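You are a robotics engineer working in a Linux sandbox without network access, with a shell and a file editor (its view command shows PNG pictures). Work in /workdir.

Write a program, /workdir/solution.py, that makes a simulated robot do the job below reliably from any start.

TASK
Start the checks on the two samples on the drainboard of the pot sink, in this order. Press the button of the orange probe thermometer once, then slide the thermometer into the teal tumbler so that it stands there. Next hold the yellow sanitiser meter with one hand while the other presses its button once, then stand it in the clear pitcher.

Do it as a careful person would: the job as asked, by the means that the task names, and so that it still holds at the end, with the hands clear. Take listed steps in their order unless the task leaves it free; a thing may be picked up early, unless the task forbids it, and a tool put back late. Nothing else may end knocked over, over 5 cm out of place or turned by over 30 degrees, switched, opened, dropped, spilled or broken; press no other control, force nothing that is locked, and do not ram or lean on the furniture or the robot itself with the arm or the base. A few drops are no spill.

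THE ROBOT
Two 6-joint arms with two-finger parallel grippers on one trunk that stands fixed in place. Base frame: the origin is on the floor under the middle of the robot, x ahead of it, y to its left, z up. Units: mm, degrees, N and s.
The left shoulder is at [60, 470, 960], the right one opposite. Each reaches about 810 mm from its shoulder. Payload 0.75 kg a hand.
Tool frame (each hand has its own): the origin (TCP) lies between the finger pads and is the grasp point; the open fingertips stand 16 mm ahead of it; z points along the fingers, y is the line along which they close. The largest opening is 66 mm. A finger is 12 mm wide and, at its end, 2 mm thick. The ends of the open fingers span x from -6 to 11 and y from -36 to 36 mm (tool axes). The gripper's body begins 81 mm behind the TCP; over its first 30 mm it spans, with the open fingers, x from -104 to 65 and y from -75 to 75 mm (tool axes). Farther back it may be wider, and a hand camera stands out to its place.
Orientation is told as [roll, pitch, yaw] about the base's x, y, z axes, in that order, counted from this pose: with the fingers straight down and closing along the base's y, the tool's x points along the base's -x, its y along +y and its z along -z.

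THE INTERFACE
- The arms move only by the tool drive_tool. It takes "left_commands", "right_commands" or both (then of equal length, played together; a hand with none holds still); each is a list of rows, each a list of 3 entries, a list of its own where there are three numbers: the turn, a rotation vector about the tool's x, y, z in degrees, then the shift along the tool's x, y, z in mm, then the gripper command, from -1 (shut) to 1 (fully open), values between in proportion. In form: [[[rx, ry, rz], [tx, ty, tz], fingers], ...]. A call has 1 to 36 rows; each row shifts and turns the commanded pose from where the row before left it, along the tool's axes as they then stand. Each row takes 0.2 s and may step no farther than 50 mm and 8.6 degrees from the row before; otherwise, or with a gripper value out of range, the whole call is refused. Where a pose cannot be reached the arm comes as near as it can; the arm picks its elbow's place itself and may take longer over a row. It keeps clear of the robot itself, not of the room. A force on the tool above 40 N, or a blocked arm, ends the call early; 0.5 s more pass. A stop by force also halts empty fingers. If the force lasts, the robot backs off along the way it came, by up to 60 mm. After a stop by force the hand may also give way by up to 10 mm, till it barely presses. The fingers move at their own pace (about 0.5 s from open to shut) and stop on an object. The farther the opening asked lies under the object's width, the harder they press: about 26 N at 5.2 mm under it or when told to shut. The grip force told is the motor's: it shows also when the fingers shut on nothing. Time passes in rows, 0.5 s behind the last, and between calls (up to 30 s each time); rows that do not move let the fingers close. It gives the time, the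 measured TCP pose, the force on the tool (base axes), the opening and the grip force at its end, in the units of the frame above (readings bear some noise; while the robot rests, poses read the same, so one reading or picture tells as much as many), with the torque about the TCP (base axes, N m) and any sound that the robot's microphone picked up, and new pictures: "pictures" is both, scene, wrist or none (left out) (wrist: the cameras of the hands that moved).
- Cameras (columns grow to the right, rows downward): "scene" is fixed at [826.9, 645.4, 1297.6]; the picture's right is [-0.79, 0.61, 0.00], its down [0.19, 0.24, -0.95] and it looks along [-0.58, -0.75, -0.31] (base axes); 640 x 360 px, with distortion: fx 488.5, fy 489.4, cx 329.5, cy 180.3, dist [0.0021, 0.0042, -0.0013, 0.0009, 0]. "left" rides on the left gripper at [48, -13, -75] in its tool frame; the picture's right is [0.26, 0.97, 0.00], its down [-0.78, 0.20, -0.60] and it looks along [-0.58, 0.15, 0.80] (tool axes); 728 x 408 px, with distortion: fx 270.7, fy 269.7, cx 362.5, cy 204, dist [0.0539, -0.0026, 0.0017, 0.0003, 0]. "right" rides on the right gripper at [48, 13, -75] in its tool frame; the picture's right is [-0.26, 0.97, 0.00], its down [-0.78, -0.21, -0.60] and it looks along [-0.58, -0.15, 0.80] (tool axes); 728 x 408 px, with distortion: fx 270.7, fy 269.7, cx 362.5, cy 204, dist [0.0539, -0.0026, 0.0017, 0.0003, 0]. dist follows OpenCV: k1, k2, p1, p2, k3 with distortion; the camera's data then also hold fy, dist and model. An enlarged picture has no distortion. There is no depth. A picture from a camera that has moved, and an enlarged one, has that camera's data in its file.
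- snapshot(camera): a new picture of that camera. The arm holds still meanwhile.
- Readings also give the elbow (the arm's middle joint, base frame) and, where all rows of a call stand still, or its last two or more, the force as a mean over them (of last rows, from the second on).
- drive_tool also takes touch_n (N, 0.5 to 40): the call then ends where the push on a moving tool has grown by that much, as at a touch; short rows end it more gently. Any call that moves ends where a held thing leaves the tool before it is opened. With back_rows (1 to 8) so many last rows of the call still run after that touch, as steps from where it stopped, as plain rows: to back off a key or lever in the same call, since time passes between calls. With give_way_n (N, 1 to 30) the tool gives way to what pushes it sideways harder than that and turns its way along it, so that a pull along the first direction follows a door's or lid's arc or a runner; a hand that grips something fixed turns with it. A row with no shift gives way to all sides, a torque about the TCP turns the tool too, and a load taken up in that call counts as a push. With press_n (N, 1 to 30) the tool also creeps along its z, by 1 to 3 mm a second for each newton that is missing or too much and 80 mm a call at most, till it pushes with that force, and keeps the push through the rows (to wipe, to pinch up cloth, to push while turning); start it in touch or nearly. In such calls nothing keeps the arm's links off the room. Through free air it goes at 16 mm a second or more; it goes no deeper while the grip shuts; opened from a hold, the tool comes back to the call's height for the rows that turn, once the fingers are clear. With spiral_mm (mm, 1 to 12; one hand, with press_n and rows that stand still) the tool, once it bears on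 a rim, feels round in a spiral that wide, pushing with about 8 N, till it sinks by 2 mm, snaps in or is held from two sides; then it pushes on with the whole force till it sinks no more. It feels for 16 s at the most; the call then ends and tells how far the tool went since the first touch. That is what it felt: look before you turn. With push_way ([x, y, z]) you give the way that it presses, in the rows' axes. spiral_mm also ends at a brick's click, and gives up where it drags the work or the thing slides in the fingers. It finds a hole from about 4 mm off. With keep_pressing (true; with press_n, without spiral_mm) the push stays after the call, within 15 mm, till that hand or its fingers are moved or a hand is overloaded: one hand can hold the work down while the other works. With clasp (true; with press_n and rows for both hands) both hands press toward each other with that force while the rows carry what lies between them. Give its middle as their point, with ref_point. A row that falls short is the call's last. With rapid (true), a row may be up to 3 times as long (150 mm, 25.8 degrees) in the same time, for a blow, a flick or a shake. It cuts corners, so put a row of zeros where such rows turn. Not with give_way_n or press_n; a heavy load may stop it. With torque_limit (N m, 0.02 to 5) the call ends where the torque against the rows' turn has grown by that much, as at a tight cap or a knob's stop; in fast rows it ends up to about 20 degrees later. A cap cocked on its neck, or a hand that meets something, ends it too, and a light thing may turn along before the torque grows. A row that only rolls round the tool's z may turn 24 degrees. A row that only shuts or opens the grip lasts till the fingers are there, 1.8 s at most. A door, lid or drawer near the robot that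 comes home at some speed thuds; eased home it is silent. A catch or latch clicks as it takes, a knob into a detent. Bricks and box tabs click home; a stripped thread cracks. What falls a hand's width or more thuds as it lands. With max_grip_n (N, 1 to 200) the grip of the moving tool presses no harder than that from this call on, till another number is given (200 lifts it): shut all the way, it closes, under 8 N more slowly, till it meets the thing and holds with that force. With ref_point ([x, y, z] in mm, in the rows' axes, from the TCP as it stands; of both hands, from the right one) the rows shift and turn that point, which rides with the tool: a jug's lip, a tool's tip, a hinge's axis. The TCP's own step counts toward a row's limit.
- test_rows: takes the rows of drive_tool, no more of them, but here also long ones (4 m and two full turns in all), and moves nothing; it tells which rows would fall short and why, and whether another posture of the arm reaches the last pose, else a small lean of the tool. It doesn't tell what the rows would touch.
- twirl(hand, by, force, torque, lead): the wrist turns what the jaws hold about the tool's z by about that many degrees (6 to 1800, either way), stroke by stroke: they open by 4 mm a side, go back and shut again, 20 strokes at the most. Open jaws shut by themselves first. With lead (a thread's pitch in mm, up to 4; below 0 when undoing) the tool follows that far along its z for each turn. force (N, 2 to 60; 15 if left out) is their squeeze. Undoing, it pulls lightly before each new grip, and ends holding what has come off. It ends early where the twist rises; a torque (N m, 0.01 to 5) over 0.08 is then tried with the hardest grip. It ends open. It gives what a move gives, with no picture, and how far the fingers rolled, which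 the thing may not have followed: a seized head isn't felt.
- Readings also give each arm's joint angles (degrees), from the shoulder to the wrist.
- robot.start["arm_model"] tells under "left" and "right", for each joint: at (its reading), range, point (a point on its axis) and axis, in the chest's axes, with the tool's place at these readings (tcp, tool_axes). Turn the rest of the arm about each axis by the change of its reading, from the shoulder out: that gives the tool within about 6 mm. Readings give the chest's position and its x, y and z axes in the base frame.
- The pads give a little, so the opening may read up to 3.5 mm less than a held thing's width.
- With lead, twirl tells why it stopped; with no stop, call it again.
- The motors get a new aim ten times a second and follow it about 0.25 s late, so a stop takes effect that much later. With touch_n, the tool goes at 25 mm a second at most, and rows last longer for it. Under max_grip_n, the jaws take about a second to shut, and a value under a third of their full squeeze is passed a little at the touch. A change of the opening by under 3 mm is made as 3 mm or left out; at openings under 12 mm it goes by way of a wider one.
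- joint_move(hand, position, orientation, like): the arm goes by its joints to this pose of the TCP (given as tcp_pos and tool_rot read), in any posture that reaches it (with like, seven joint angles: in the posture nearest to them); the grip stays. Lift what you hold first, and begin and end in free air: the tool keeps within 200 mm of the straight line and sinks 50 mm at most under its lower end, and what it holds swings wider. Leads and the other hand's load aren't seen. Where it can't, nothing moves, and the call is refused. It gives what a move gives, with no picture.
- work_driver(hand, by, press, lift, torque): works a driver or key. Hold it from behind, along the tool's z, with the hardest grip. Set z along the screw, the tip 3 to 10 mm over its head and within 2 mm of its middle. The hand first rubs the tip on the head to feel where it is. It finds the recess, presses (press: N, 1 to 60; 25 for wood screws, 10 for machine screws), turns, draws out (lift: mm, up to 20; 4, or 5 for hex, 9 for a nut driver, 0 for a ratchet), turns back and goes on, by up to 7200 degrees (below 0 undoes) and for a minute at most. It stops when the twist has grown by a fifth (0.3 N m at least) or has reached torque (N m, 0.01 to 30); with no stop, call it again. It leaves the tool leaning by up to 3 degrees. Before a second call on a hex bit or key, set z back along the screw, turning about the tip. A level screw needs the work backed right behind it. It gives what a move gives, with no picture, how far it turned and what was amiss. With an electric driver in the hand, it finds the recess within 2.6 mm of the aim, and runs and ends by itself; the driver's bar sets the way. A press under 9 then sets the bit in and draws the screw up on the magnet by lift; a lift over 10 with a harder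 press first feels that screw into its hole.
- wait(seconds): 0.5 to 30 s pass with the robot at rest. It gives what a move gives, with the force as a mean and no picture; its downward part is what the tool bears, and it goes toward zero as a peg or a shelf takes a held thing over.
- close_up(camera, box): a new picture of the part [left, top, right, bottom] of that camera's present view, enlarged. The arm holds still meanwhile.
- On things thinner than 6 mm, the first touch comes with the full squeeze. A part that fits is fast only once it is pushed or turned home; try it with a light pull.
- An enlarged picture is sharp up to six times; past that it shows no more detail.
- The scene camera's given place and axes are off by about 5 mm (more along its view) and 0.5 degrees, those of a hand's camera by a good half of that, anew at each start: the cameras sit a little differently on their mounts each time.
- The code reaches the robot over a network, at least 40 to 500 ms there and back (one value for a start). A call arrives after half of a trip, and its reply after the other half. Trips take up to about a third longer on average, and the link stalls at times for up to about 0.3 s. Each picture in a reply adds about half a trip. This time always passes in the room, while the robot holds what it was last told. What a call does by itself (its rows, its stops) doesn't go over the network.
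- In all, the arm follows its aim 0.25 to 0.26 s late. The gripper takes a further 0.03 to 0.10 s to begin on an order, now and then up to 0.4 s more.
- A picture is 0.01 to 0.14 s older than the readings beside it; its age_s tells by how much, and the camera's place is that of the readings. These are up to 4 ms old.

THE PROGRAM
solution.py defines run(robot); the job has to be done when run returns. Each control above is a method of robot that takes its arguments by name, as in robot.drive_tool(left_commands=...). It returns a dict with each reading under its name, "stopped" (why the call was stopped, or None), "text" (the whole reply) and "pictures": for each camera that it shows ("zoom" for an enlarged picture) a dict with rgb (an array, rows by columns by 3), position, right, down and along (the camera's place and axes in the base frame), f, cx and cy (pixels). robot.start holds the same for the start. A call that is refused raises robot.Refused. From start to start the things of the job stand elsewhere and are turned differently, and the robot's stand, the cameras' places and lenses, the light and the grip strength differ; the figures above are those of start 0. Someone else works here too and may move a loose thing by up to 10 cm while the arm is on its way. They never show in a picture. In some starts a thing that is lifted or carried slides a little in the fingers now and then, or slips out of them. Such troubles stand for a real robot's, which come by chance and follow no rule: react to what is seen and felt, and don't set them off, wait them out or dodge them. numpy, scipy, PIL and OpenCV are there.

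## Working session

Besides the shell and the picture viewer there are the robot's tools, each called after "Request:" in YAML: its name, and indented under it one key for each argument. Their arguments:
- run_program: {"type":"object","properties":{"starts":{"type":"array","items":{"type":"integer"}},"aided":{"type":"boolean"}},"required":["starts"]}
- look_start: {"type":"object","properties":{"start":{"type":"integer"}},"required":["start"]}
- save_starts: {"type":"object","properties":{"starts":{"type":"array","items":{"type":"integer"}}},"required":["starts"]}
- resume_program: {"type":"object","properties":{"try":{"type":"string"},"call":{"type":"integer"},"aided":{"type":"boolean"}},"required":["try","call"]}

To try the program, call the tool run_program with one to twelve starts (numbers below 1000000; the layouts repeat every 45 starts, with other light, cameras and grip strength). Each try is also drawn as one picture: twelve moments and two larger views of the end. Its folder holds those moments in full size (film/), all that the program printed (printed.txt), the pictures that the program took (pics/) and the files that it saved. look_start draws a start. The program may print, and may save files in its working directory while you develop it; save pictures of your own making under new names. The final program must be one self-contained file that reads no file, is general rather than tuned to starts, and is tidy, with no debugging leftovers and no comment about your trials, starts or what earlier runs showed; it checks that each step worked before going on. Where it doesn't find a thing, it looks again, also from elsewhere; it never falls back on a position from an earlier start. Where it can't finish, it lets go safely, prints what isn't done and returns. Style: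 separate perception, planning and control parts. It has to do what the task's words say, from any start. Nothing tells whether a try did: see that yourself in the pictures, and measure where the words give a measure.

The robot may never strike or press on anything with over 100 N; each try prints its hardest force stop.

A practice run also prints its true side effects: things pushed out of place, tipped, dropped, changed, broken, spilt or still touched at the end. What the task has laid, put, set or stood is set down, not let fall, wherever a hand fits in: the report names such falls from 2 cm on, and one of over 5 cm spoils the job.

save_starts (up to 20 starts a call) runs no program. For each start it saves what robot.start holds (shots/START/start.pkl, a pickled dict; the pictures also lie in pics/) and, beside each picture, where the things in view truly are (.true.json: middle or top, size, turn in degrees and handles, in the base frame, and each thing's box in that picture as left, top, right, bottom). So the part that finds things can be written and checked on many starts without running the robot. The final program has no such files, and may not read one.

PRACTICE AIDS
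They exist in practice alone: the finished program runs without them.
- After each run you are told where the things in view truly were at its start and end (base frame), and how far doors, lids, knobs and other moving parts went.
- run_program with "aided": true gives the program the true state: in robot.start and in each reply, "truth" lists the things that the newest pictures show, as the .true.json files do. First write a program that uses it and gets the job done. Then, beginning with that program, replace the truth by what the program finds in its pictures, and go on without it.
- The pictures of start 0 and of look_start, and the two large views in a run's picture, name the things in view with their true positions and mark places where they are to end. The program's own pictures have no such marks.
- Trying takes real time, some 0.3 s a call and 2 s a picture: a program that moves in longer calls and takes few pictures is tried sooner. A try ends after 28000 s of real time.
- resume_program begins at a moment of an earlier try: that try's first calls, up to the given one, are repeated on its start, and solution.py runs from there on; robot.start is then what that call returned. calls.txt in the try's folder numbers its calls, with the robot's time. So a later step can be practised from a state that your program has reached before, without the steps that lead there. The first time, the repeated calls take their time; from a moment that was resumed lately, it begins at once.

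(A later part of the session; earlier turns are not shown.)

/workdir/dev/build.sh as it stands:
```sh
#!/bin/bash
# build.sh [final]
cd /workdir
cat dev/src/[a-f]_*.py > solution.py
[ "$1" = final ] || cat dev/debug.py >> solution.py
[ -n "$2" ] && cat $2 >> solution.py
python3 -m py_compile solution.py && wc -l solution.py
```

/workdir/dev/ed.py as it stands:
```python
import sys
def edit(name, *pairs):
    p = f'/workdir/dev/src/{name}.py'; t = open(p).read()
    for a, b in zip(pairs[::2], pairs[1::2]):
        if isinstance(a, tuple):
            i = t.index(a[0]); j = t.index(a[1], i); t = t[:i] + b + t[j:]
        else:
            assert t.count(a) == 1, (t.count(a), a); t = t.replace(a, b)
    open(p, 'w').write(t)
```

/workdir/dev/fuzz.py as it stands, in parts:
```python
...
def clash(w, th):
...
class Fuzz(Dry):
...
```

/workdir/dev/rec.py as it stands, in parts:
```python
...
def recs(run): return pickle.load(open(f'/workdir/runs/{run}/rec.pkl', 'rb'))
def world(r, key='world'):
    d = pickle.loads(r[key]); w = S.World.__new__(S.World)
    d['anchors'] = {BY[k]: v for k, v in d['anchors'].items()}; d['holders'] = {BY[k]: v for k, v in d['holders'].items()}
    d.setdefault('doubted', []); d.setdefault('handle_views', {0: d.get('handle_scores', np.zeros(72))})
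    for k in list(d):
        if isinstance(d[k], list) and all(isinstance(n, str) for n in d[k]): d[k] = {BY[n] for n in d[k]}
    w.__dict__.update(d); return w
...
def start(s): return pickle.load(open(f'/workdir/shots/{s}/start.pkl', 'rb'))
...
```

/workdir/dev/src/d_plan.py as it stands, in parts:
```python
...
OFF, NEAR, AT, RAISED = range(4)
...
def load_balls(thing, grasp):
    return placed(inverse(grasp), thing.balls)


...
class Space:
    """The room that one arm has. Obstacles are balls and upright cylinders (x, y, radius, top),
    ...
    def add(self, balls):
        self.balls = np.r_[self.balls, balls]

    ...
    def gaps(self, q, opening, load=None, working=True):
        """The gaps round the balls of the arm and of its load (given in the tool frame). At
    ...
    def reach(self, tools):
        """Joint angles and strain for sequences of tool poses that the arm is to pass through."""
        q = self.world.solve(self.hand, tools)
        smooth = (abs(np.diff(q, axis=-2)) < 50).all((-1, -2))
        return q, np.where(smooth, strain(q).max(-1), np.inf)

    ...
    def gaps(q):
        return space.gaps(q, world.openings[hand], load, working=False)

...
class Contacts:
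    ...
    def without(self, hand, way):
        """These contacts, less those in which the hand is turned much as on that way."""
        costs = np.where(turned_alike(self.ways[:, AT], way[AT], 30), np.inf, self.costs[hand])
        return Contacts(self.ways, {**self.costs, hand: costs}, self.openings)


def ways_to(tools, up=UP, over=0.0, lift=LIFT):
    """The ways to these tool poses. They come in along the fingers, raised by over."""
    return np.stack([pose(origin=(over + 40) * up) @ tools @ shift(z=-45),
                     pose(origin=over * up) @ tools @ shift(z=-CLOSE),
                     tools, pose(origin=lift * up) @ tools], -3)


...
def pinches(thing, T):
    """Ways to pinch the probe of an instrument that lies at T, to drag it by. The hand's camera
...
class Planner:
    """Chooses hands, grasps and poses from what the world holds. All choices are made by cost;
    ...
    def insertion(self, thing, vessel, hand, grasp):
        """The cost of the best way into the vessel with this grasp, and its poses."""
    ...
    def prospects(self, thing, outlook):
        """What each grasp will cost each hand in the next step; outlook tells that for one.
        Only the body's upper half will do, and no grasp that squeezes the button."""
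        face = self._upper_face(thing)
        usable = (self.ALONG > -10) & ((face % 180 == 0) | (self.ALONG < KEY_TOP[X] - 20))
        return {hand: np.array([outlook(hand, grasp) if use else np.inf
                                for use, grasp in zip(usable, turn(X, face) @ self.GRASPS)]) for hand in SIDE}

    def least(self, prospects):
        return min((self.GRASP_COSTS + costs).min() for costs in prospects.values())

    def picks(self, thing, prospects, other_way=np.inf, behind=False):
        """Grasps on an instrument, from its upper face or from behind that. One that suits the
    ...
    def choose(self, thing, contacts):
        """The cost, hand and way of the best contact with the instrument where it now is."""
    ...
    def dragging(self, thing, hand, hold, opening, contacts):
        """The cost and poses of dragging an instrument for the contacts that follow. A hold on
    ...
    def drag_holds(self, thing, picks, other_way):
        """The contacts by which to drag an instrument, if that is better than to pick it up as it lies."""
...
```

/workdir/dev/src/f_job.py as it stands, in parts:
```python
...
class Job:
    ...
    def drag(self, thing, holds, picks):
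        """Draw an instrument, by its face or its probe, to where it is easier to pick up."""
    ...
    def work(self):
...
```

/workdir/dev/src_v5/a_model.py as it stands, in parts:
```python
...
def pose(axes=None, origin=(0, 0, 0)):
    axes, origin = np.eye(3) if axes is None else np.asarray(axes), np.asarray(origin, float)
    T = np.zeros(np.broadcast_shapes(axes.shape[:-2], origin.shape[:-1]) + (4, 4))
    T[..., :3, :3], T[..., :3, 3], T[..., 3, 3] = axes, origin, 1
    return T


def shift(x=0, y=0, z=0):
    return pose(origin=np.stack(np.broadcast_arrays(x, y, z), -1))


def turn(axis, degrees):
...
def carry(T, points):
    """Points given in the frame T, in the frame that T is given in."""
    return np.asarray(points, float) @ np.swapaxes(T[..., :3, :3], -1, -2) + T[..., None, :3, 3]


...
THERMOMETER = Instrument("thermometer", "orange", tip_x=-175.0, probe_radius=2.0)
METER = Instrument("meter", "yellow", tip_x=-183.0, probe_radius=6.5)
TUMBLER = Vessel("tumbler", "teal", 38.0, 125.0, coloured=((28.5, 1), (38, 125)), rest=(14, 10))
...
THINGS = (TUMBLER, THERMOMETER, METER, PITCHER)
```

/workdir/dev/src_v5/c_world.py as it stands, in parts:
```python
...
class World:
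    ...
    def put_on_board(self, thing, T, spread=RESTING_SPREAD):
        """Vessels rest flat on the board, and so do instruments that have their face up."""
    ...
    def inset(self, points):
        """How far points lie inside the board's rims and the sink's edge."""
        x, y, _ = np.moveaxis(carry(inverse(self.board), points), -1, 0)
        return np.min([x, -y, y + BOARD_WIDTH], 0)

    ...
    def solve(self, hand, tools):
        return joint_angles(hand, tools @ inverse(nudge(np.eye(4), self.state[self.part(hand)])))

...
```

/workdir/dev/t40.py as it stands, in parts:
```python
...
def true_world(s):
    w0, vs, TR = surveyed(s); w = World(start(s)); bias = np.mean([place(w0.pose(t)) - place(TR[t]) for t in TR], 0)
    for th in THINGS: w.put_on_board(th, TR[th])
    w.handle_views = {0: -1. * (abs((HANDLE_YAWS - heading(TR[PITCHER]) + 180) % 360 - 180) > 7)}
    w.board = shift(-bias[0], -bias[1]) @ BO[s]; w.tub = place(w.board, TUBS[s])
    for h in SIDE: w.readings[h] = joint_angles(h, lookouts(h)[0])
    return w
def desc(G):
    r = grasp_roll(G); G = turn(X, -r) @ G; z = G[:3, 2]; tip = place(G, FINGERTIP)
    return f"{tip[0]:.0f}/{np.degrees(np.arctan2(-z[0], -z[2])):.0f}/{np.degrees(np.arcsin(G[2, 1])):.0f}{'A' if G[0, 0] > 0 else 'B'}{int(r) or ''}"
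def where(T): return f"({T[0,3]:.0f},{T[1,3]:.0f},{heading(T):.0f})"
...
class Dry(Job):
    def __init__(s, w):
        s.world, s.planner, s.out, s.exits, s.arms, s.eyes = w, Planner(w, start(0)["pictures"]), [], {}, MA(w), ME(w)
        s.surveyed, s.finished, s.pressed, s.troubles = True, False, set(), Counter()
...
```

```bash
cd /workdir/dev; cat t77.py | head -20; cat t40.py | head -70; cat > t86.py <<'E'
from fuzz import *
R = recs('037_start153'); print(len(R), R[-1].keys())
w = world(R[-1], 'after'); p = Planner(w, start(0)['pictures']); th = THERMOMETER; v = TUMBLER
for t in THINGS: print(t.name, where(w.pose(t)))
print(w.board[:2, 3], w.tub)
pr = p.prospects(th, lambda h, g: p.insertion(th, v, h, g)[0]); ow = 2.5 + p.least(pr); picks = p.picks(th, pr, ow)
print('ow', ow, p.choose(th, picks)[0])
holds = p.SLIDES
for _ in range(6):
    c, h, way = p.choose(th, holds)
    if h is None: print('none'); break
    d = p.dragging(th, h, way[AT], holds.openings[AT], picks)
    print(h, round(c, 1), desc(way[AT]), d[0], where(d[1][-1])); holds = holds.without(h, way)
T0 = w.pose(th)
for dy in range(-210, 211, 30):
    row = ''
    for dx in range(-240, 1, 30):
        w.put_on_board(th, shift(dx, dy) @ T0); c = p.choose(th, picks)[0]; row += (str(min(int(c), 9)) if np.isfinite(c) else '.') + ('' if not clash(w, th) else 'x').ljust(2)
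    print(dy, row)
E
python3 t86.py
```

```text
from rec import *
import time
R = recs('034_start113')
def at(n): return [r for r in R if r['n'] <= n][-1]
pics = start(23)['pictures']
def desc(G):
    r = S.grasp_roll(G); G = S.turn(S.X, -r) @ G; z = G[:3, 2]; tip = S.place(G, S.FINGERTIP)
    return f"tip{tip} b{np.degrees(np.arctan2(-z[0], -z[2])):.0f} s{np.degrees(np.arcsin(G[2, 1])):.0f} {'A' if G[0, 0] > 0 else 'B'}{int(r) or ''}"
M = S.METER
for n in (92, 108):
    w = world(at(n), 'after'); p = S.Planner(w, pics); h = w.holders[M]
    pr = p.prospects(M, p.holding_cost)
    print(n, h, desc(w.grasp(M)), 'hold cost', p.holding_cost(h, w.grasp(M)), 'least', p.least(pr))
    t = time.time(); print(' press', p.meeting_to_press(M)[0], time.time() - t)
    picks = p.picks(M, p.prospects(M, lambda h, g: 0.0))
    print(' lay', p.laying(M, picks)[0], 'lay for hold', p.laying(M, p.picks(M, pr))[0])
    print(' give', p.meeting_face_on(M, p.picks(M, pr, 2.5 + p.least(pr), behind=True))[0])
    for f in (0, 1):
      print(np.array(pr[h]).reshape(6, 11, 2)[2:, :, f])
    print(w.board[:3, 3], S.heading(w.board))
"""offline dry run of the real job logic on true layouts, with perfect arms and eyes"""
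from rec import *
import time
g = S.__dict__; globals().update({k: v for k, v in g.items() if not k.startswith('__') and k not in ('start',)})
BO = pickle.load(open('/workdir/dev/boards.pkl', 'rb')); TUBS = pickle.load(open('/workdir/dev/tubs.pkl', 'rb'))
def true_world(s):
    w0, vs, TR = surveyed(s); w = World(start(s)); bias = np.mean([place(w0.pose(t)) - place(TR[t]) for t in TR], 0)
    for th in THINGS: w.put_on_board(th, TR[th])
    w.handle_views = {0: -1. * (abs((HANDLE_YAWS - heading(TR[PITCHER]) + 180) % 360 - 180) > 7)}
    w.board = shift(-bias[0], -bias[1]) @ BO[s]; w.tub = place(w.board, TUBS[s])
    for h in SIDE: w.readings[h] = joint_angles(h, lookouts(h)[0])
    return w
def desc(G):
    r = grasp_roll(G); G = turn(X, -r) @ G; z = G[:3, 2]; tip = place(G, FINGERTIP)
    return f"{tip[0]:.0f}/{np.degrees(np.arctan2(-z[0], -z[2])):.0f}/{np.degrees(np.arcsin(G[2, 1])):.0f}{'A' if G[0, 0] > 0 else 'B'}{int(r) or ''}"
def where(T): return f"({T[0,3]:.0f},{T[1,3]:.0f},{heading(T):.0f})"
class MA(Arms):
    def __init__(s, w): s.world, s.clicks, s.fingers, s.width = w, 0, dict.fromkeys(SIDE, 1.), 38
    def follow(s, h, path, pace=1, eased=False): s.world.readings[h] = np.array(path[-1])
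    def pause(s, h): pass
    def open_to(s, h, o): s.fingers[h] = 2 * o / 66 - 1; s.world.openings[h] = o or s.width
    def push(s, *a): s.clicks += 1
class ME:
    def magnify(s, t): pass
    def __init__(s, w): s.w = w
    def look(s, c, things=THINGS, check_only=False): s.w.doubted -= set(things); return set(things)
class Dry(Job):
    def __init__(s, w):
        s.world, s.planner, s.out, s.exits, s.arms, s.eyes = w, Planner(w, start(0)["pictures"]), [], {}, MA(w), ME(w)
        s.surveyed, s.finished, s.pressed, s.troubles = True, False, set(), Counter()
    def come_to(s, th, C):
        c = s.planner.choose(th, C)[0]; h, way = Job.come_to(s, th, C); w = s.world; q = w.solve(h, w.pose(th) @ way)
        tag = 'SLIDE' if C.ways is s.planner.SLIDES.ways else 'P' if C.openings[AT] < 5 else 'DRAG' if C.openings[AT] < 50 else 'H' if w.holders[th] else 'G'; s.arms.width = 4 if tag == 'DRAG' else 38
        s.out.append(f"{tag} {h[0]}{c:.1f} " + (desc(way[AT]) if tag not in 'P SLIDE'.split() else f"t{np.degrees(np.arccos(-way[AT][2, 2])):.0f}") + (f" j{q[:, 2].min():.0f}" if q[:, 2].min() < 52 else '')); return h, way
    def release(s, h, th, T, o): s.out.append('>' + where(T)); Job.release(s, h, th, T, o)
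    def hold_out(s, th, m): Job.hold_out(s, th, m); T = s.world.pose(th); s.out.append(f'M{where(T)}z{T[2,3]-893:.0f}r{roll_toward(T[2], 1):.0f}')
    def let_loose(s, h):
        for th, v in ((THERMOMETER, TUMBLER), (METER, PITCHER)):
            if th in s.world.doubted: s.out.append(f'I{s.planner.insertion(th, v, h, inverse(s.world.pose(th)) @ s.world.tool(h))[0]:.1f} |')
        Job.let_loose(s, h)
    def attempt(s, a):
        try: a()
        except Trouble as e:
            s.out.append(f'!{e}!'); s.troubles[str(e)] += 3
            if e.blamed: s.planner.shun(e.blamed, s.world.tool(e.blamed))
if __name__ == '__main__':
    for s in map(int, sys.argv[1:]):
        d = Dry(true_world(s)); t0 = time.time(); d.work()
        print(s, *filter(None, d.out), f'{time.time() - t0:.0f}s', flush=True)
80 dict_keys(['n', 'cam', 'thing', 'world', 'after', 'pic', 'truth', 'found'])
tumbler (364,269,11)
thermometer (737,166,64)
meter (469,125,-90)
pitcher (399,-24,1)
[311.  437.9] [876.  272.9 893. ]
ow 2.5172494709606226 inf
left 4.1 -5/-0/11B-90 inf (527,-44,64)
left 4.3 -5/-0/-11A-90 inf (527,-44,64)
left 5.1 -3/-15/34B-90 inf (527,-44,64)
left 5.5 -7/-0/-30A-90 inf (527,-44,64)
left 6.1 -7/0/30B-90 inf (527,-44,64)
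left 6.3 -3/0/-30A-90 inf (527,-44,64)
-210 .x 6x 4x 3x 4x 4x 6x .x .x 
-180 .x .x 6x 4x 4x 5x .x .x .x 
-150 7x .  9  5  4  6  .  .  .  
-120 9x 5x .  8  7  .  .  .  .  
-90 9x 4x .  .  .  .  .  .  .  
-60 7x 3x 4x .  .  .  .  .  .  
-30 3x 2x 3x .  .  .  .  .  .x 
0 2x 1x 2x .  .  .  .  .  .x 
30 2x 1x 1x 3  .  .  .  .x .x 
60 2x 0x 1x 2x .  .  .  .x .x 
90 1x 0x 0x 1x 3  .  .  .x .x 
120 0x 0x 0x 1x 2  .  .  .x .x 
150 0x 0x 0x 0x 2  3  .  .  .x 
180 0x 0x 0x 0  1  3  .  .  .x 
210 0x 0x 0x 1x 1x 3x 5x .x .x 
```

```bash
cd /workdir/dev; cat > t87.py <<'E'
from fuzz import *
R = recs('037_start153')
w = world(R[-1], 'after'); p = Planner(w, start(0)['pictures']); th = THERMOMETER; v = TUMBLER
pr = p.prospects(th, lambda h, g: p.insertion(th, v, h, g)[0]); ow = 2.5 + p.least(pr); picks = p.picks(th, pr, ow)
holds = p.SLIDES
c, hand, way = p.choose(th, holds); hold = way[AT]
T = w.pose(th); print(T, th in w.flat); sp = Space(w, hand, th)
print(w.solve(hand, T @ way))
for dx, dy in ((-30, 0), (-60, 0), (-90, 0), (-120, 0), (-150, 0), (-150, 30), (-120, 90), (-120, 150), (-150, -150), (-120, -150)):
    paths = np.array([shift(dx * s, dy * s) @ T for s in np.linspace(.2, 1, 7)])
    moves = np.concatenate([paths[:-1] @ hold, ways_to(paths[-1:] @ hold)[0, (OFF, AT)]])
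    q, c = sp.reach(moves[None]); load = load_balls(th, hold)
    print(dx, dy, 'inset', w.inset(carry(paths[-1], th.footprint)).min().round(), 'reach', c, 'gaps', np.array([sp.gaps(k, 2).min() for k in q[0]]), np.array([sp.gaps(k, 2, load).min() for k in q[0]]), q[0, -1])
E
python3 t87.py
```

```text
[[  0.4  -0.9   0.  737.5]
 [  0.9   0.4  -0.  165.8]
 [ -0.    0.    1.  904. ]
 [  0.    0.    0.    1. ]] True
[[23.8 39.2 57.6  4.1 28.4 15.2]
 [23.9 43.2 59.2  5.  22.8 14.3]
 [24.  52.8 47.2  4.3 25.1 15. ]
 [24.  52.2 46.1  4.1 26.9 15.3]]
-30 0 inset 176.0 reach [0.6] gaps [20.8 22.1 22.1 22.1 22.1 22.1 32.8 22.1] [-6.3 -2.9  0.7  4.2  7.7 11.3 32.8 14.9] [25.3 45.5 61.2  2.5 18.4 17.3]
-60 0 inset 176.0 reach [inf] gaps [22.1 22.1 22.1 22.1 22.1 22.1 34.7 22.1] [-1.1  6.  13.1 20.4 22.1 22.1 34.7 22.1] [26.7 39.7 72.1 -1.6 13.3 22.1]
-90 0 inset 176.0 reach [inf] gaps [22.1 22.1 22.1 22.1 22.1 21.8 36.3 20.2] [ 4.2 14.9 22.1 22.1 22.1 21.8 36.3 20.2] [ 28.3  34.7  81.3 -10.3   9.3  31.6]
-120 0 inset 176.0 reach [inf] gaps [22.1 22.1 22.1 22.1 20.4 15.1 37.6  7.2] [ 9.5 22.1 22.1 22.1 20.4 15.1 37.6  7.2] [ 30.   30.2  89.4 -29.    6.4  51.2]
-150 0 inset 176.0 reach [inf] gaps [22.1 22.1 22.1 20.2 11.8  4.3 30.8 -3.4] [14.9 22.1 22.1 20.2 11.8  4.3 19.8 -3.4] [ 32.   26.   96.7 -61.8   5.3  85.2]
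-150 30 inset 180.0 reach [inf] gaps [22.1 22.1 22.1 22.1 11.9  5.1 24.3 -8.7] [12.5 22.1 22.1 22.1 11.9  5.1 24.3 -8.7] [ 28.5  23.6 100.8 -69.2   2.   90.8]
-120 90 inset 120.0 reach [inf] gaps [22.1 22.1 22.1 22.1 22.1 22.1 39.1 22.1] [ 2.4 14.3 22.1 22.1 22.1 22.1 39.1 22.1] [ 19.5  24.1 100.   77.7   5.7 -61.3]
-120 150 inset 60.0 reach [inf] gaps [22.1 22.1 22.1 22.1 22.1 20.3 39.6  3.4] [-1.2 10.8 22.1 22.1 22.1 20.3 39.6  3.4] [ 11.5  21.6 104.2  89.   12.  -77.4]
-150 -150 inset 26.0 reach [0.5] gaps [ 21.   18.2  19.   21.1  22.1  16.3 -26.5  -1. ] [ 21.   18.2  19.   21.1  22.1  16.3 -26.5  -1. ] [ 45.8  43.1  65.7 -42.8  23.8  72.1]
-120 -150 inset 26.0 reach [0.5] gaps [17.9 17.6 16.5 17.3 20.  22.1  0.5 20.5] [17.9 17.6 16.5 17.3 20.  22.1  0.5 20.5] [ 43.6  48.1  56.2 -33.9  26.   61.5]
```

View /workdir/runs/037_start153/film/11.png

```text
The path /workdir/runs/037_start153/film/11.png does not exist. Please provide a valid path.
```

```bash
cd /workdir/dev; cat > t88.py <<'E'
from fuzz import *
for s in range(35):
    w = true_world(s); print(s, where(w.pose(THERMOMETER)), where(w.pose(METER)), end=' | ' if s % 3 < 2 else '\n')
E
python3 t88.py; echo; grep -h "true\|start" ../runs/037_start153/printed.txt | head -5; ls ../runs/037_start153; grep -n "def inset" -A8 src/c_world.py; grep -n "TUB_" src/a_model.py
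```

```text
0 (565,-181,-111) (346,17,125) | 1 (529,218,115) (421,38,-92) | 2 (609,-198,4) (484,-9,23)
3 (646,194,67) (438,22,-42) | 4 (551,110,96) (324,-7,-127) | 5 (636,160,29) (384,136,-106)
6 (500,196,116) (328,66,-121) | 7 (559,90,96) (474,36,73) | 8 (510,71,-110) (426,25,-77)
9 (561,-104,-25) (338,-120,-90) | 10 (566,89,79) (433,-20,-90) | 11 (529,73,122) (399,63,103)
12 (545,86,-52) (366,82,87) | 13 (559,-52,-59) (400,-53,-92) | 14 (579,-86,108) (354,42,74)
15 (572,165,84) (380,12,-90) | 16 (469,132,103) (360,57,-91) | 17 (461,267,89) (380,56,-90)
18 (673,214,46) (460,130,-90) | 19 (560,101,67) (430,-10,-90) | 20 (607,205,77) (399,30,-90)
21 (583,-127,-106) (435,-124,-114) | 22 (508,126,-86) (430,0,-90) | 23 (532,-69,-125) (380,-8,-90)
24 (510,-126,-176) (470,21,-5) | 25 (489,145,171) (383,30,-90) | 26 (546,279,77) (431,80,-90)
27 (601,-118,-44) (380,-194,-90) | 28 (545,98,-176) (426,-12,165) | 29 (500,51,-116) (322,-82,-123)
30 (536,-42,-96) (300,-90,-86) | 31 (642,112,90) (326,71,-106) | 32 (481,23,-150) (380,50,-90)
33 (581,78,80) (418,111,94) | 34 (612,113,72) (457,22,-11) | 
calls.txt
dev.txt
drv.pkl
film
film.png
pics
printed.txt
rec.pkl
solution.py
91:    def inset(self, points):
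92-        """How far points lie inside the board's rims and the sink's edge."""
93-        x, y, _ = np.moveaxis(carry(inverse(self.board), points), -1, 0)
94-        return np.min([x, -y, y + BOARD_WIDTH], 0)
95-
96-    def angles(self, hand):
97-        return self.readings[hand] + self.state[self.part(f"{hand} joints")]
98-
99-    def solve(self, hand, tools):
216:TUB_HEIGHT, TUB_RADIUS = 108.0, 115.0
```

```bash
cd /workdir/dev; cat > /tmp/e.py <<'E'
from ed import edit
edit('d_plan', '''    def drag_holds(self, thing, picks, other_way):
        """The contacts by which to drag an instrument, if that is better than to pick it up as it lies."""
        best, least = None, self.choose(thing, picks)[0] - 1
        for holds in (pinches(thing, self.world.pose(thing)), self.SLIDES) * (thing in self.world.flat):
            for _ in range(6):
                cost, hand, way = self.choose(thing, holds)
                if not cost + other_way < least:
                    break
                cost += self.dragging(thing, hand, way[AT], holds.openings[AT], picks)[0]
                if cost < least:
                    best, least = holds, cost
                    break
                holds = holds.without(hand, way)
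        return best
''', '''    def _drag_holds(self, thing, goals, other_way, least):
        """The contacts by which to drag an instrument for the goals, if that costs less than least."""
        best = None
        for holds in (pinches(thing, self.world.pose(thing)), self.SLIDES) * (thing in self.world.flat):
            for _ in range(6):
                cost, hand, way = self.choose(thing, holds)
                if not cost + other_way < least:
                    break
                cost += self.dragging(thing, hand, way[AT], holds.openings[AT], goals)[0]
                if cost < least:
                    best, least = holds, cost
                    break
                holds = holds.without(hand, way)
        return best

    def drag_choice(self, thing, picks, other_way):
        """The holds and goals of a drag, if one is better than to pick the instrument up as it lies.
        Where one drag does not bring it within reach, the goal is an easier hold for the next."""
        least = self.choose(thing, picks)[0] - 1
        for goals in (picks,) if np.isfinite(least) else (picks, self.SLIDES):
            holds = self._drag_holds(thing, goals, other_way, least)
            if holds:
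                return holds, goals
        return None
''')
edit('f_job', '''                holds = planner.drag_holds(thing, picks, other_way)
                if holds:
                    self.drag(thing, holds, picks)
                    continue
''', '''                choice = planner.drag_choice(thing, picks, other_way)
                if choice:
                    self.drag(thing, *choice)
                    continue
''', '''    def drag(self, thing, holds, picks):
        """Draw an instrument, by its face or its probe, to where it is easier to pick up."""''', '''    def drag(self, thing, holds, goals):
        """Draw an instrument, by its face or its probe, to where the goal contacts are easier."""''',
'''way[AT], holds.openings[AT], picks)''', '''way[AT], holds.openings[AT], goals)''')
E
PYTHONPATH=. python3 /tmp/e.py; grep -n "drag" debug.py
cat > t89.py <<'E'
from fuzz import *
R = recs('037_start153')
w = world(R[-1], 'after'); d = Dry(w); d.pressed.add(THERMOMETER); t0 = time.time(); d.work(); print(*d.out, time.time() - t0)
E
python3 t89.py
```

```text
40:for _n in ('survey', 'locate', 'travel', 'park', 'pick_up', 'press', 'stand', 'drag', 'lay_down', 'next_step', 'regrasp', 'hold_out', 'let_loose'):
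Not done: stand the thermometer in the tumbler; press the meter's button; stand the meter in the pitcher
!the left hand does not get to its place! !the left hand does not get to its place! !the left hand does not get to its place! 7.652677059173584
```

```bash
cd /workdir/dev; cat > t89.py <<'E'
from fuzz import *
R = recs('037_start153')
w0 = world(R[-1], 'after'); w = true_world(18)
for t in THINGS: w.put_on_board(t, w0.pose(t))
w.board, w.tub, w.handle_views = w0.board, w0.tub, w0.handle_views
d = Dry(w); d.pressed.add(THERMOMETER); t0 = time.time(); d.work(); print(*d.out, time.time() - t0)
E
python3 t89.py
cat > fuzz3.py <<'E'
"""one instrument moved by 60..100 mm, from the far layouts outward too"""
from fuzz import *
def moved(seed):
    rng = np.random.default_rng(seed); s = [2, 3, 5, 18, 20, 27, 31, 34, 26, 21, 14, 33, 0, 15][seed % 14]; w = true_world(s)
    th = THERMOMETER; T0 = w.pose(th)
    for _ in range(400):
        r = rng.uniform(70, 100); a = rng.uniform(-1.6, 1.6)
        w.put_on_board(th, shift(r * np.cos(a), r * np.sin(a)) @ T0 @ turn(Z, rng.normal() * 15))
        if not clash(w, th): break
    else: w.put_on_board(th, T0)
    return w, rng
if __name__ == '__main__':
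  for seed in map(int, sys.argv[1:]):
    w, rng = moved(seed); d = Fuzz(w); d.rng, d.last = rng, None; t0 = time.time()
    lay = ' '.join(where(w.pose(t)) for t in THINGS)
    import io, contextlib
    with contextlib.redirect_stdout(io.StringIO()): d.work()
    print(seed, 'OK' if d.finished else 'FAIL', lay, *filter(None, d.out), f'{time.time() - t0:.0f}s', flush=True)
E
timeout 500 python3 fuzz3.py $(seq 0 41) > fuzz3.txt; cut -c1-190 fuzz3.txt
```

```text
SLIDE l4.1 t55 j46 >(617,76,64) DRAG r1.4 -135/-41/15B >(554,87,79) G l2.0 10/40/8A j50 I0.0 | G l5.5 -8/-0/-8A >(471,338,-165) G l3.0 10/-20/0A M(411,158,-140)z95r-0 P r2.5 t55 M(471,-7,-119)z270r-41 H r1.6 44/-0/0A180 I0.4 | 19.46062207221985
0 OK (441,94,0) (647,-139,9) (484,-9,23) (380,-322,0) P r4.6 t43 j46 DRAG r0.3 -110/-20/0B >(498,-168,-6) G r0.5 10/-10/0A I0.1 | G r3.0 10/-40/0A M(356,22,121)z55r-0 P l0.3 t15 >(357,-88,15
1 FAIL (478,251,0) (728,138,74) (438,22,-42) (609,-138,0) P l3.5 t55 j45 !no hand gets at the thermometer! !no hand gets at the thermometer! !no hand gets at the thermometer! 6s
2 OK (514,294,0) (647,86,33) (384,136,-106) (557,-161,0) P l3.3 t55 DRAG r1.5 -135/-41/-15B >(471,144,78) G l0.3 -8/10/0A I0.0 | G l2.8 10/-30/0A M(405,115,-99)z55r0 P r1.3 t43 >(407,-0,-104
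3 OK (356,272,0) (696,129,43) (460,130,-90) (391,-20,0) P l3.1 t55 j49 DRAG l2.5 -110/-13/-38B j50 >(590,309,103) G l0.6 10/20/0A I0.0 | G l5.4 10/-0/-8A >(462,340,-179) G l3.1 10/-20/0A M(4
4 OK (443,279,0) (670,249,74) (399,30,-90) (385,-188,0) P l1.3 t30 j49 DRAG l2.1 -110/-0/-38B >(581,193,89) G l1.5 -8/40/0A I0.2 | G l2.4 10/-30/0A M(409,61,-80)z55r0 P r1.5 t43 >(409,31,-12
5 OK (422,134,0) (612,-195,-42) (380,-194,-90) (380,-354,0) P r0.9 t30 DRAG r0.6 -110/-10/15B >(530,-244,-57) G r1.1 10/-10/0A j52 I0.6 | G r2.8 10/-30/0A M(357,-145,141)z55r-0 P l1.4 t43 >(
6 OK (511,241,0) (652,39,98) (326,71,-106) (337,-131,0) P l2.5 t43 j42 DRAG r3.3 -160/-25/-38B j47 >(552,58,113) G l1.0 10/30/0A I0.1 | G l3.4 -8/-30/0A M(357,56,-119)z55r-30 P r0.8 t30 >(35
7 OK (330,261,0) (611,199,65) (457,22,-11) (380,-142,0) P l0.7 t30 DRAG l1.2 -110/-0/-27B >(523,267,80) G l0.3 -8/10/0A I0.0 | G l2.4 10/-30/0A M(357,1,-139)z55r-30 P r1.5 t43 >(356,51,-104)
8 OK (424,343,0) (622,246,91) (431,80,-90) (549,-114,0) P l0.7 t30 G l1.8 10/30/8A j49 I0.0 | G l3.9 10/-30/8A M(458,56,-99)z55r-30 P r0.9 t30 M(420,-109,-90)z210r0 H r1.9 44/10/0A180 I1.2 |
9 OK (423,146,0) (606,-34,-112) (435,-124,-114) (380,-329,0) P r1.3 t43 G r6.4 44/30/8B j47 >(386,-2,-59) G l1.9 -8/-10/0B j48 I1.5 | G r4.6 -8/10/0A >(417,-151,-59) G r2.3 10/-30/0A M(357,-
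10 OK (472,140,0) (637,-166,96) (354,42,74) (391,-307,0) P r1.6 t43 SLIDE r2.5 t30 j50 >(427,-16,96) G l1.0 -8/30/0A I0.2 | G r3.1 10/-30/0A M(357,26,100)z55r-0 P l1.4 t43 >(357,-84,135) G r
11 OK (316,221,0) (655,77,98) (418,111,94) (371,-183,0) P l1.5 t43 G l5.6 44/51/15A j48 I0.2 | G l5.9 10/20/-8A >(387,73,-135) G l2.9 10/-40/0A M(417,68,-120)z55r0 P r1.0 t30 >(387,73,-120) 
12 OK (333,206,0) (576,-104,-100) (346,17,125) (380,-240,0) P r0.7 t30 G r5.3 10/30/-8A >(421,73,-91) G l0.6 10/-10/0A I1.7 | G r2.6 10/-30/0A M(361,13,119)z55r-0 P l1.4 t43 >(360,-17,134) G
13 OK (308,120,0) (612,252,99) (380,12,-90) (380,-148,0) P l0.7 t30 G l1.2 -8/40/0A I0.2 | DRAG l1.3 -160/-40/0B >(470,42,-90) G l2.5 10/-30/0A M(474,113,-98)z55r-0 P r1.9 t43 j49 >(416,51,-
14 OK (441,94,0) (695,-239,-20) (484,-9,23) (380,-322,0) P r3.5 t43 j48 DRAG r0.6 -110/-30/0B >(485,-179,-20) G r0.5 10/-10/0A I0.1 | G r3.0 10/-40/0A M(417,-33,121)z55r30 P l0.7 t30 >(387,-
15 OK (478,251,0) (727,150,45) (438,22,-42) (609,-138,0) DRAG l3.5 -160/-13/-38B j43 >(620,110,15) G l4.2 10/-50/-8B j50 M(414,92,-36)z55r-30 P r0.9 t30 >(496,94,-15) G l1.6 10/-20/0A I0.8 |
16 OK (514,294,0) (686,81,18) (384,136,-106) (557,-161,0) DRAG l1.5 -135/-22/-27B >(603,136,3) G l3.0 -8/-30/0A M(527,7,-119)z55r-30 P r0.7 t30 >(437,30,-104) G l1.6 10/-10/-8A j47 I0.0 | G 
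17 OK (356,272,0) (717,129,38) (460,130,-90) (391,-20,0) DRAG l2.6 -135/-13/-38B j49 >(656,246,8) G l2.8 -8/-30/0A M(405,159,-179)z95r-0 P r1.8 t43 j49 >(552,342,76) G l0.6 -8/-0/0A I0.0 | G
18 OK (443,279,0) (659,254,70) (399,30,-90) (385,-188,0) P l1.0 t30 DRAG l1.3 -110/11/-27B >(511,140,85) G l0.7 -8/20/0A j51 I0.0 | G l2.4 10/-30/0A M(409,61,-80)z55r0 P r1.3 t43 >(409,31,-1
19 OK (422,134,0) (660,-159,-65) (380,-194,-90) (380,-354,0) P r1.6 t43 DRAG r2.5 -110/-0/38B j49 >(510,-159,-65) G r1.7 -8/-0/-8A I0.6 | G r2.8 10/-30/0A M(357,-145,141)z55r-0 P l1.4 t43 >(
20 OK (511,241,0) (658,35,72) (326,71,-106) (337,-131,0) P l3.0 t55 j47 DRAG r1.2 -135/-41/-15B >(528,8,102) G l1.3 10/40/0A I0.2 | G l3.4 -8/-30/0A M(357,56,-119)z55r-30 P r0.8 t30 >(356,81
21 OK (330,261,0) (639,34,68) (457,22,-11) (380,-142,0) P l2.6 t55 SLIDE l6.1 t55 >(579,244,68) G l1.6 -8/10/8A j45 I0.0 | G l2.4 10/-30/0A M(357,1,-119)z55r-30 P r1.5 t43 >(357,21,-104) G r
```

```bash
cd /workdir/dev; for p in $(pgrep -f fuzz.py); do renice 19 -p $p >/dev/null; done; ./build.sh debug; wc -l ../solution.py
```

```text
2230 solution.py
2230 ../solution.py
bash: renice: command not found
bash: renice: command not found
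bash: renice: command not found
bash: renice: command not found
```

Request:
run_program:
  starts: [153,162,163,164,165,166,167,168,169,180,181,182]
  aided: true

```text
start 153: the program ran to its end; ended at 464 s after 215 calls; force stops 0; side effects: none; picture: runs/038_start153/film.png
truly, at the start (base frame, mm): probe thermometer on key middle [697.0, 239.0, 922.0], slid to -0.0 (shut 0.0, open 4.0); probe thermometer middle [633.0, 172.0, 904.0], turned -44.0 degrees; teal cup top [356.0, 272.0, 897.0], turned -171.0 degrees; sanitiser meter middle [460.0, 192.0, 904.0], turned 180.0 degrees; sanitiser meter on key middle [460.0, 95.0, 922.0], slid to -0.0 (shut 0.0, open 4.0); pitcher sink top [391.0, -20.0, 897.0], turned -85.0 degrees; tumbler middle [356.0, 272.0, 956.0], turned -171.0 degrees; pitcher middle [394.0, -52.0, 977.0], turned -85.0 degrees
truly, at the end (base frame, mm): probe thermometer on key middle [379.0, 279.0, 1102.0], slid to -0.0 (shut 0.0, open 4.0); probe thermometer middle [368.0, 277.0, 1009.0], turned -76.0 degrees; teal cup top [356.0, 272.0, 897.0], turned -171.0 degrees; sanitiser meter middle [379.0, -24.0, 1004.0], turned 109.0 degrees; sanitiser meter on key middle [349.0, -35.0, 1097.0], slid to -0.0 (shut 0.0, open 4.0); tumbler middle [356.0, 272.0, 956.0], turned -171.0 degrees; pitcher middle [393.0, -52.0, 977.0], turned -85.0 degrees
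truly, parts that move: probe thermometer on key slides from 0 (shut) to 4 (open) mm: -0 at the start, -0 to 2.5 on the way, -0 at the end; sanitiser meter on key slides from 0 (shut) to 4 (open) mm: -0 at the start, -0 to 2.3 on the way, -0 at the end
Trouble: the left arm stopped: stopped in row 7 (left hand): the held thing left the tool; the commanded pose is now the measured one
Trouble: the left arm stopped: stopped in row 7 (left hand): the held thing left the tool; the commanded pose is now the measured one

start 162: the program ran to its end; ended at 353 s after 175 calls; force stops 0; side effects: none; picture: runs/038_start162/film.png
truly, at the start (base frame, mm): probe thermometer on key middle [626.0, -142.0, 922.0], slid to -0.0 (shut 0.0, open 4.0); probe thermometer middle [559.0, -78.0, 904.0], turned -134.0 degrees; teal cup top [422.0, 134.0, 897.0], turned 170.0 degrees; sanitiser meter middle [380.0, -133.0, 904.0], turned 180.0 degrees; sanitiser meter on key middle [380.0, -229.0, 922.0], slid to -0.0 (shut 0.0, open 4.0); pitcher sink top [380.0, -354.0, 897.0], turned 0.0 degrees; pitcher middle [412.0, -354.0, 977.0], turned 0.0 degrees; tumbler middle [422.0, 134.0, 956.0], turned 170.0 degrees
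truly, at the end (base frame, mm): probe thermometer on key middle [440.0, 149.0, 1103.0], slid to -0.0 (shut 0.0, open 4.0); probe thermometer middle [432.0, 141.0, 1009.0], turned -54.0 degrees; teal cup top [422.0, 134.0, 897.0], turned 170.0 degrees; sanitiser meter middle [388.0, -346.0, 1004.0], turned -35.0 degrees; sanitiser meter on key middle [406.0, -319.0, 1097.0], slid to -0.0 (shut 0.0, open 4.0); pitcher middle [412.0, -354.0, 977.0], turned 0.0 degrees; tumbler middle [422.0, 134.0, 956.0], turned 170.0 degrees
truly, parts that move: probe thermometer on key slides from 0 (shut) to 4 (open) mm: -0 at the start, -0 to 3.2 on the way, -0 at the end; sanitiser meter on key slides from 0 (shut) to 4 (open) mm: -0 at the start, -0 to 3 on the way, -0 at the end
Trouble: the thermometer is not where it was

start 163: the program ran to its end; ended at 305 s after 149 calls; force stops 0; side effects: none; picture: runs/038_start163/film.png
truly, at the start (base frame, mm): probe thermometer on key middle [510.0, 96.0, 922.0], slid to -0.0 (shut 0.0, open 4.0); probe thermometer middle [602.0, 102.0, 904.0], turned 94.0 degrees; teal cup top [522.0, 211.0, 897.0], turned -178.0 degrees; sanitiser meter middle [485.0, -28.0, 904.0], turned 75.0 degrees; sanitiser meter on key middle [392.0, -3.0, 922.0], slid to -0.0 (shut 0.0, open 4.0); tumbler middle [522.0, 211.0, 956.0], turned -178.0 degrees; pitcher middle [554.0, -188.0, 977.0], turned -20.0 degrees
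truly, at the end (base frame, mm): probe thermometer on key middle [533.0, 189.0, 1103.0], slid to -0.0 (shut 0.0, open 4.0); probe thermometer middle [529.0, 200.0, 1009.0], turned -141.0 degrees; teal cup top [522.0, 211.0, 897.0], turned -178.0 degrees; sanitiser meter middle [522.0, -189.0, 1004.0], turned -2.0 degrees; sanitiser meter on key middle [520.0, -253.0, 1079.0], slid to -0.0 (shut 0.0, open 4.0); tumbler middle [522.0, 211.0, 956.0], turned -178.0 degrees; pitcher middle [554.0, -188.0, 977.0], turned -20.0 degrees
truly, parts that move: probe thermometer on key slides from 0 (shut) to 4 (open) mm: -0 at the start, -0 to 2.8 on the way, -0 at the end; sanitiser meter on key slides from 0 (shut) to 4 (open) mm: -0 at the start, -0 to 3 on the way, -0 at the end

start 164: the program ran to its end; ended at 476 s after 201 calls; force stops 0; side effects: none; picture: runs/038_start164/film.png
truly, at the start (base frame, mm): probe thermometer on key middle [484.0, 19.0, 922.0], slid to -0.0 (shut 0.0, open 4.0); probe thermometer middle [525.0, 103.0, 904.0], turned 154.0 degrees; sanitiser meter middle [355.0, -30.0, 904.0], turned 147.0 degrees; sanitiser meter on key middle [303.0, -111.0, 922.0], slid to -0.0 (shut 0.0, open 4.0); pitcher middle [412.0, -223.0, 977.0], turned 0.0 degrees; tumbler middle [353.0, 149.0, 956.0], turned -66.0 degrees; glass rinser star middle [380.0, 1110.0, 909.0], slid to -0.0 (shut 0.0, open 8.0)
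truly, at the end (base frame, mm): probe thermometer on key middle [345.0, 171.0, 1102.0], slid to -0.0 (shut 0.0, open 4.0); probe thermometer middle [348.0, 161.0, 1009.0], turned 23.0 degrees; sanitiser meter middle [376.0, -213.0, 1004.0], turned 28.0 degrees; sanitiser meter on key middle [360.0, -184.0, 1097.0], slid to -0.0 (shut 0.0, open 4.0); pitcher sink top [380.0, -223.0, 897.0], turned 0.0 degrees; pitcher middle [412.0, -223.0, 977.0], turned 0.0 degrees; tumbler middle [353.0, 149.0, 956.0], turned -66.0 degrees
truly, parts that move: probe thermometer on key slides from 0 (shut) to 4 (open) mm: -0 at the start, -0 to 4 on the way, -0 at the end; sanitiser meter on key slides from 0 (shut) to 4 (open) mm: -0 at the start, -0 to 2.6 on the way, -0 at the end; glass rinser star slides from 0 (shut) to 8 (open) mm: -0 at the start, -0 to -0 on the way, -0 at the end
Trouble: the thermometer is not where it was
Trouble: the left arm stopped: stopped in row 16 (left hand): the held thing left the tool; the commanded pose is now the measured one

start 165: the program ran to its end; ended at 374 s after 200 calls; force stops 0; side effects: none; picture: runs/038_start165/film.png
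truly, at the start (base frame, mm): probe thermometer on key middle [533.0, -77.0, 922.0], slid to -0.0 (shut 0.0, open 4.0); probe thermometer middle [542.0, 15.0, 904.0], turned 174.0 degrees; teal cup top [390.0, 184.0, 897.0], turned -137.0 degrees; sanitiser meter middle [296.0, -29.0, 904.0], turned -177.0 degrees; sanitiser meter on key middle [302.0, -125.0, 922.0], slid to -0.0 (shut 0.0, open 4.0); pitcher middle [412.0, -254.0, 977.0], turned 0.0 degrees; tumbler middle [390.0, 184.0, 956.0], turned -137.0 degrees
truly, at the end (base frame, mm): probe thermometer middle [393.0, 171.0, 1009.0], turned -175.0 degrees; teal cup top [390.0, 184.0, 897.0], turned -137.0 degrees; sanitiser meter middle [376.0, -242.0, 1004.0], turned 10.0 degrees; sanitiser meter on key middle [370.0, -210.0, 1097.0], slid to -0.0 (shut 0.0, open 4.0); pitcher middle [412.0, -254.0, 977.0], turned 0.0 degrees; tumbler middle [390.0, 184.0, 956.0], turned -137.0 degrees
truly, parts that move: probe thermometer on key slides from 0 (shut) to 4 (open) mm: -0 at the start, -0 to 4 on the way, -0 at the end; sanitiser meter on key slides from 0 (shut) to 4 (open) mm: -0 at the start, -0 to 3.3 on the way, -0 at the end

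start 166: the program ran to its end; ended at 364 s after 143 calls; force stops 0; side effects: none; picture: runs/038_start166/film.png
truly, at the start (base frame, mm): probe thermometer on key middle [642.0, 147.0, 922.0], slid to -0.0 (shut 0.0, open 4.0); probe thermometer middle [642.0, 55.0, 904.0], turned 0.0 degrees; teal cup top [511.0, 241.0, 897.0], turned -113.0 degrees; sanitiser meter middle [343.0, 130.0, 904.0], turned 165.0 degrees; sanitiser meter on key middle [317.0, 37.0, 922.0], slid to -0.0 (shut 0.0, open 4.0); pitcher middle [369.0, -132.0, 977.0], turned -2.0 degrees; tumbler middle [511.0, 241.0, 956.0], turned -113.0 degrees
truly, at the end (base frame, mm): probe thermometer on key middle [534.0, 241.0, 1103.0], slid to -0.0 (shut 0.0, open 4.0); probe thermometer middle [524.0, 242.0, 1009.0], turned -82.0 degrees; teal cup top [511.0, 241.0, 897.0], turned -113.0 degrees; sanitiser meter middle [349.0, -127.0, 1004.0], turned -73.0 degrees; sanitiser meter on key middle [380.0, -120.0, 1097.0], slid to -0.0 (shut 0.0, open 4.0); pitcher middle [369.0, -132.0, 977.0], turned -2.0 degrees; tumbler middle [511.0, 241.0, 956.0], turned -113.0 degrees
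truly, parts that move: probe thermometer on key slides from 0 (shut) to 4 (open) mm: -0 at the start, -0 to 2.9 on the way, -0 at the end; sanitiser meter on key slides from 0 (shut) to 4 (open) mm: -0 at the start, -0 to 3 on the way, -0 at the end

start 167: the program ran to its end; ended at 269 s after 132 calls; force stops 0; side effects: none; picture: runs/038_start167/film.png
truly, at the start (base frame, mm): probe thermometer on key middle [451.0, 5.0, 922.0], slid to -0.0 (shut 0.0, open 4.0); probe thermometer middle [531.0, 52.0, 904.0], turned 120.0 degrees; teal cup top [432.0, 335.0, 897.0], turned -37.0 degrees; sanitiser meter middle [380.0, 110.0, 904.0], turned 180.0 degrees; sanitiser meter on key middle [380.0, 14.0, 922.0], slid to -0.0 (shut 0.0, open 4.0); pitcher middle [359.0, -132.0, 977.0], turned 176.0 degrees; tumbler middle [432.0, 335.0, 956.0], turned -37.0 degrees
truly, at the end (base frame, mm): probe thermometer on key middle [427.0, 313.0, 1103.0], slid to -0.0 (shut 0.0, open 4.0); probe thermometer middle [429.0, 323.0, 1009.0], turned 165.0 degrees; teal cup top [432.0, 335.0, 897.0], turned -37.0 degrees; sanitiser meter middle [403.0, -131.0, 1004.0], turned -75.0 degrees; sanitiser meter on key middle [435.0, -124.0, 1097.0], slid to -0.0 (shut 0.0, open 4.0); tumbler middle [432.0, 335.0, 956.0], turned -37.0 degrees; pitcher middle [359.0, -132.0, 977.0], turned 176.0 degrees
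truly, parts that move: probe thermometer on key slides from 0 (shut) to 4 (open) mm: -0 at the start, -0 to 2.5 on the way, -0 at the end; sanitiser meter on key slides from 0 (shut) to 4 (open) mm: -0 at the start, -0 to 4 on the way, -0 at the end

start 168: the program ran to its end; ended at 342 s after 171 calls; force stops 0; side effects: none; picture: runs/038_start168/film.png
truly, at the start (base frame, mm): probe thermometer on key middle [587.0, 112.0, 922.0], slid to -0.0 (shut 0.0, open 4.0); probe thermometer middle [571.0, 21.0, 904.0], turned -10.0 degrees; teal cup top [316.0, 221.0, 897.0], turned 50.0 degrees; sanitiser meter middle [422.0, 51.0, 904.0], turned 4.0 degrees; sanitiser meter on key middle [415.0, 147.0, 922.0], slid to -0.0 (shut 0.0, open 4.0); tumbler middle [316.0, 221.0, 956.0], turned 50.0 degrees; pitcher middle [388.0, -210.0, 977.0], turned -57.0 degrees
truly, at the end (base frame, mm): probe thermometer on key middle [340.0, 222.0, 1102.0], slid to -0.0 (shut 0.0, open 4.0); probe thermometer middle [329.0, 221.0, 1009.0], turned -87.0 degrees; teal cup top [316.0, 221.0, 897.0], turned 50.0 degrees; sanitiser meter middle [381.0, -188.0, 1004.0], turned -118.0 degrees; sanitiser meter on key middle [410.0, -203.0, 1097.0], slid to -0.0 (shut 0.0, open 4.0); tumbler middle [316.0, 221.0, 956.0], turned 50.0 degrees; pitcher middle [389.0, -210.0, 977.0], turned -57.0 degrees
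truly, parts that move: probe thermometer on key slides from 0 (shut) to 4 (open) mm: -0 at the start, -0 to 2.5 on the way, -0 at the end; sanitiser meter on key slides from 0 (shut) to 4 (open) mm: -0 at the start, -0 to 2.4 on the way, -0 at the end
Trouble: the place for the meter is no longer free

start 169: the program ran to its end; ended at 352 s after 147 calls; force stops 0; side effects: none; picture: runs/038_start169/film.png
truly, at the start (base frame, mm): probe thermometer on key middle [623.0, 146.0, 922.0], slid to -0.0 (shut 0.0, open 4.0); probe thermometer middle [594.0, 58.0, 904.0], turned -18.0 degrees; teal cup top [330.0, 261.0, 897.0], turned -162.0 degrees; sanitiser meter middle [397.0, 33.0, 904.0], turned -101.0 degrees; sanitiser meter on key middle [492.0, 15.0, 922.0], slid to -0.0 (shut 0.0, open 4.0); tumbler middle [330.0, 261.0, 956.0], turned -162.0 degrees; pitcher middle [412.0, -142.0, 977.0], turned 0.0 degrees
truly, at the end (base frame, mm): probe thermometer middle [341.0, 266.0, 1009.0], turned -69.0 degrees; teal cup top [330.0, 261.0, 897.0], turned -162.0 degrees; sanitiser meter middle [383.0, -130.0, 1004.0], turned -18.0 degrees; sanitiser meter on key middle [393.0, -99.0, 1097.0], slid to -0.0 (shut 0.0, open 4.0); tumbler middle [330.0, 261.0, 956.0], turned -162.0 degrees; pitcher middle [412.0, -142.0, 977.0], turned 0.0 degrees
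truly, parts that move: probe thermometer on key slides from 0 (shut) to 4 (open) mm: -0 at the start, -0 to 3.1 on the way, -0 at the end; sanitiser meter on key slides from 0 (shut) to 4 (open) mm: -0 at the start, -0 to 4 on the way, -0 at the end

start 180: the program ran to its end; ended at 362 s after 168 calls; force stops 0; side effects: none; picture: runs/038_start180/film.png
truly, at the start (base frame, mm): probe thermometer on key middle [553.0, -213.0, 922.0], slid to -0.0 (shut 0.0, open 4.0); probe thermometer middle [586.0, -127.0, 904.0], turned 159.0 degrees; teal cup top [333.0, 206.0, 897.0], turned 26.0 degrees; sanitiser meter middle [381.0, -34.0, 904.0], turned 35.0 degrees; sanitiser meter on key middle [326.0, 46.0, 922.0], slid to -0.0 (shut 0.0, open 4.0); pitcher middle [412.0, -240.0, 977.0], turned 0.0 degrees; tumbler middle [333.0, 206.0, 956.0], turned 26.0 degrees
truly, at the end (base frame, mm): probe thermometer middle [333.0, 193.0, 1009.0], turned -6.0 degrees; teal cup top [333.0, 206.0, 897.0], turned 26.0 degrees; sanitiser meter middle [382.0, -228.0, 1004.0], turned -16.0 degrees; sanitiser meter on key middle [392.0, -197.0, 1097.0], slid to -0.0 (shut 0.0, open 4.0); pitcher middle [412.0, -240.0, 977.0], turned 0.0 degrees; tumbler middle [333.0, 206.0, 956.0], turned 26.0 degrees
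truly, parts that move: probe thermometer on key slides from 0 (shut) to 4 (open) mm: -0 at the start, -0 to 2.5 on the way, -0 at the end; sanitiser meter on key slides from 0 (shut) to 4 (open) mm: -0 at the start, -0 to 3.8 on the way, -0 at the end

start 181: the program ran to its end; ended at 298 s after 153 calls; force stops 0; side effects: none; picture: runs/038_start181/film.png
truly, at the start (base frame, mm): probe thermometer on key middle [514.0, 250.0, 922.0], slid to -0.0 (shut 0.0, open 4.0); probe thermometer middle [554.0, 166.0, 904.0], turned 25.0 degrees; teal cup top [392.0, 332.0, 897.0], turned -180.0 degrees; sanitiser meter middle [423.0, 99.0, 904.0], turned 178.0 degrees; sanitiser meter on key middle [420.0, 3.0, 922.0], slid to -0.0 (shut 0.0, open 4.0); pitcher sink top [418.0, -120.0, 897.0], turned 9.0 degrees; pitcher middle [450.0, -115.0, 977.0], turned 9.0 degrees; tumbler middle [392.0, 332.0, 956.0], turned -180.0 degrees
truly, at the end (base frame, mm): probe thermometer on key middle [392.0, 308.0, 1102.0], slid to -0.0 (shut 0.0, open 4.0); probe thermometer middle [392.0, 319.0, 1009.0], turned -180.0 degrees; teal cup top [392.0, 332.0, 897.0], turned -180.0 degrees; sanitiser meter middle [421.0, -109.0, 1004.0], turned -16.0 degrees; sanitiser meter on key middle [429.0, -78.0, 1097.0], slid to -0.0 (shut 0.0, open 4.0); tumbler middle [392.0, 332.0, 956.0], turned -180.0 degrees; pitcher middle [450.0, -115.0, 977.0], turned 9.0 degrees
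truly, parts that move: probe thermometer on key slides from 0 (shut) to 4 (open) mm: -0 at the start, -0 to 3.6 on the way, -0 at the end; sanitiser meter on key slides from 0 (shut) to 4 (open) mm: -0 at the start, -0 to 2.7 on the way, -0 at the end
Trouble: the thermometer's button did not click

start 182: the program ran to its end; ended at 262 s after 128 calls; force stops 0; side effects: none; picture: runs/038_start182/film.png
truly, at the start (base frame, mm): probe thermometer on key middle [644.0, -197.0, 922.0], slid to -0.0 (shut 0.0, open 4.0); probe thermometer middle [551.0, -202.0, 904.0], turned -87.0 degrees; teal cup top [441.0, 94.0, 897.0], turned 101.0 degrees; sanitiser meter middle [427.0, -33.0, 904.0], turned -67.0 degrees; sanitiser meter on key middle [516.0, 4.0, 922.0], slid to -0.0 (shut 0.0, open 4.0); tumbler middle [441.0, 94.0, 956.0], turned 101.0 degrees; pitcher middle [412.0, -322.0, 977.0], turned 0.0 degrees
truly, at the end (base frame, mm): probe thermometer on key middle [464.0, 100.0, 1102.0], slid to -0.0 (shut 0.0, open 4.0); probe thermometer middle [453.0, 97.0, 1009.0], turned -77.0 degrees; teal cup top [441.0, 94.0, 897.0], turned 101.0 degrees; sanitiser meter middle [382.0, -311.0, 1004.0], turned -2.0 degrees; sanitiser meter on key middle [382.0, -279.0, 1097.0], slid to -0.0 (shut 0.0, open 4.0); pitcher middle [412.0, -322.0, 977.0], turned 0.0 degrees; tumbler middle [441.0, 94.0, 956.0], turned 101.0 degrees
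truly, parts that move: probe thermometer on key slides from 0 (shut) to 4 (open) mm: -0 at the start, -0 to 3.7 on the way, -0 at the end; sanitiser meter on key slides from 0 (shut) to 4 (open) mm: -0 at the start, -0 to 2.4 on the way, -0 at the end
```

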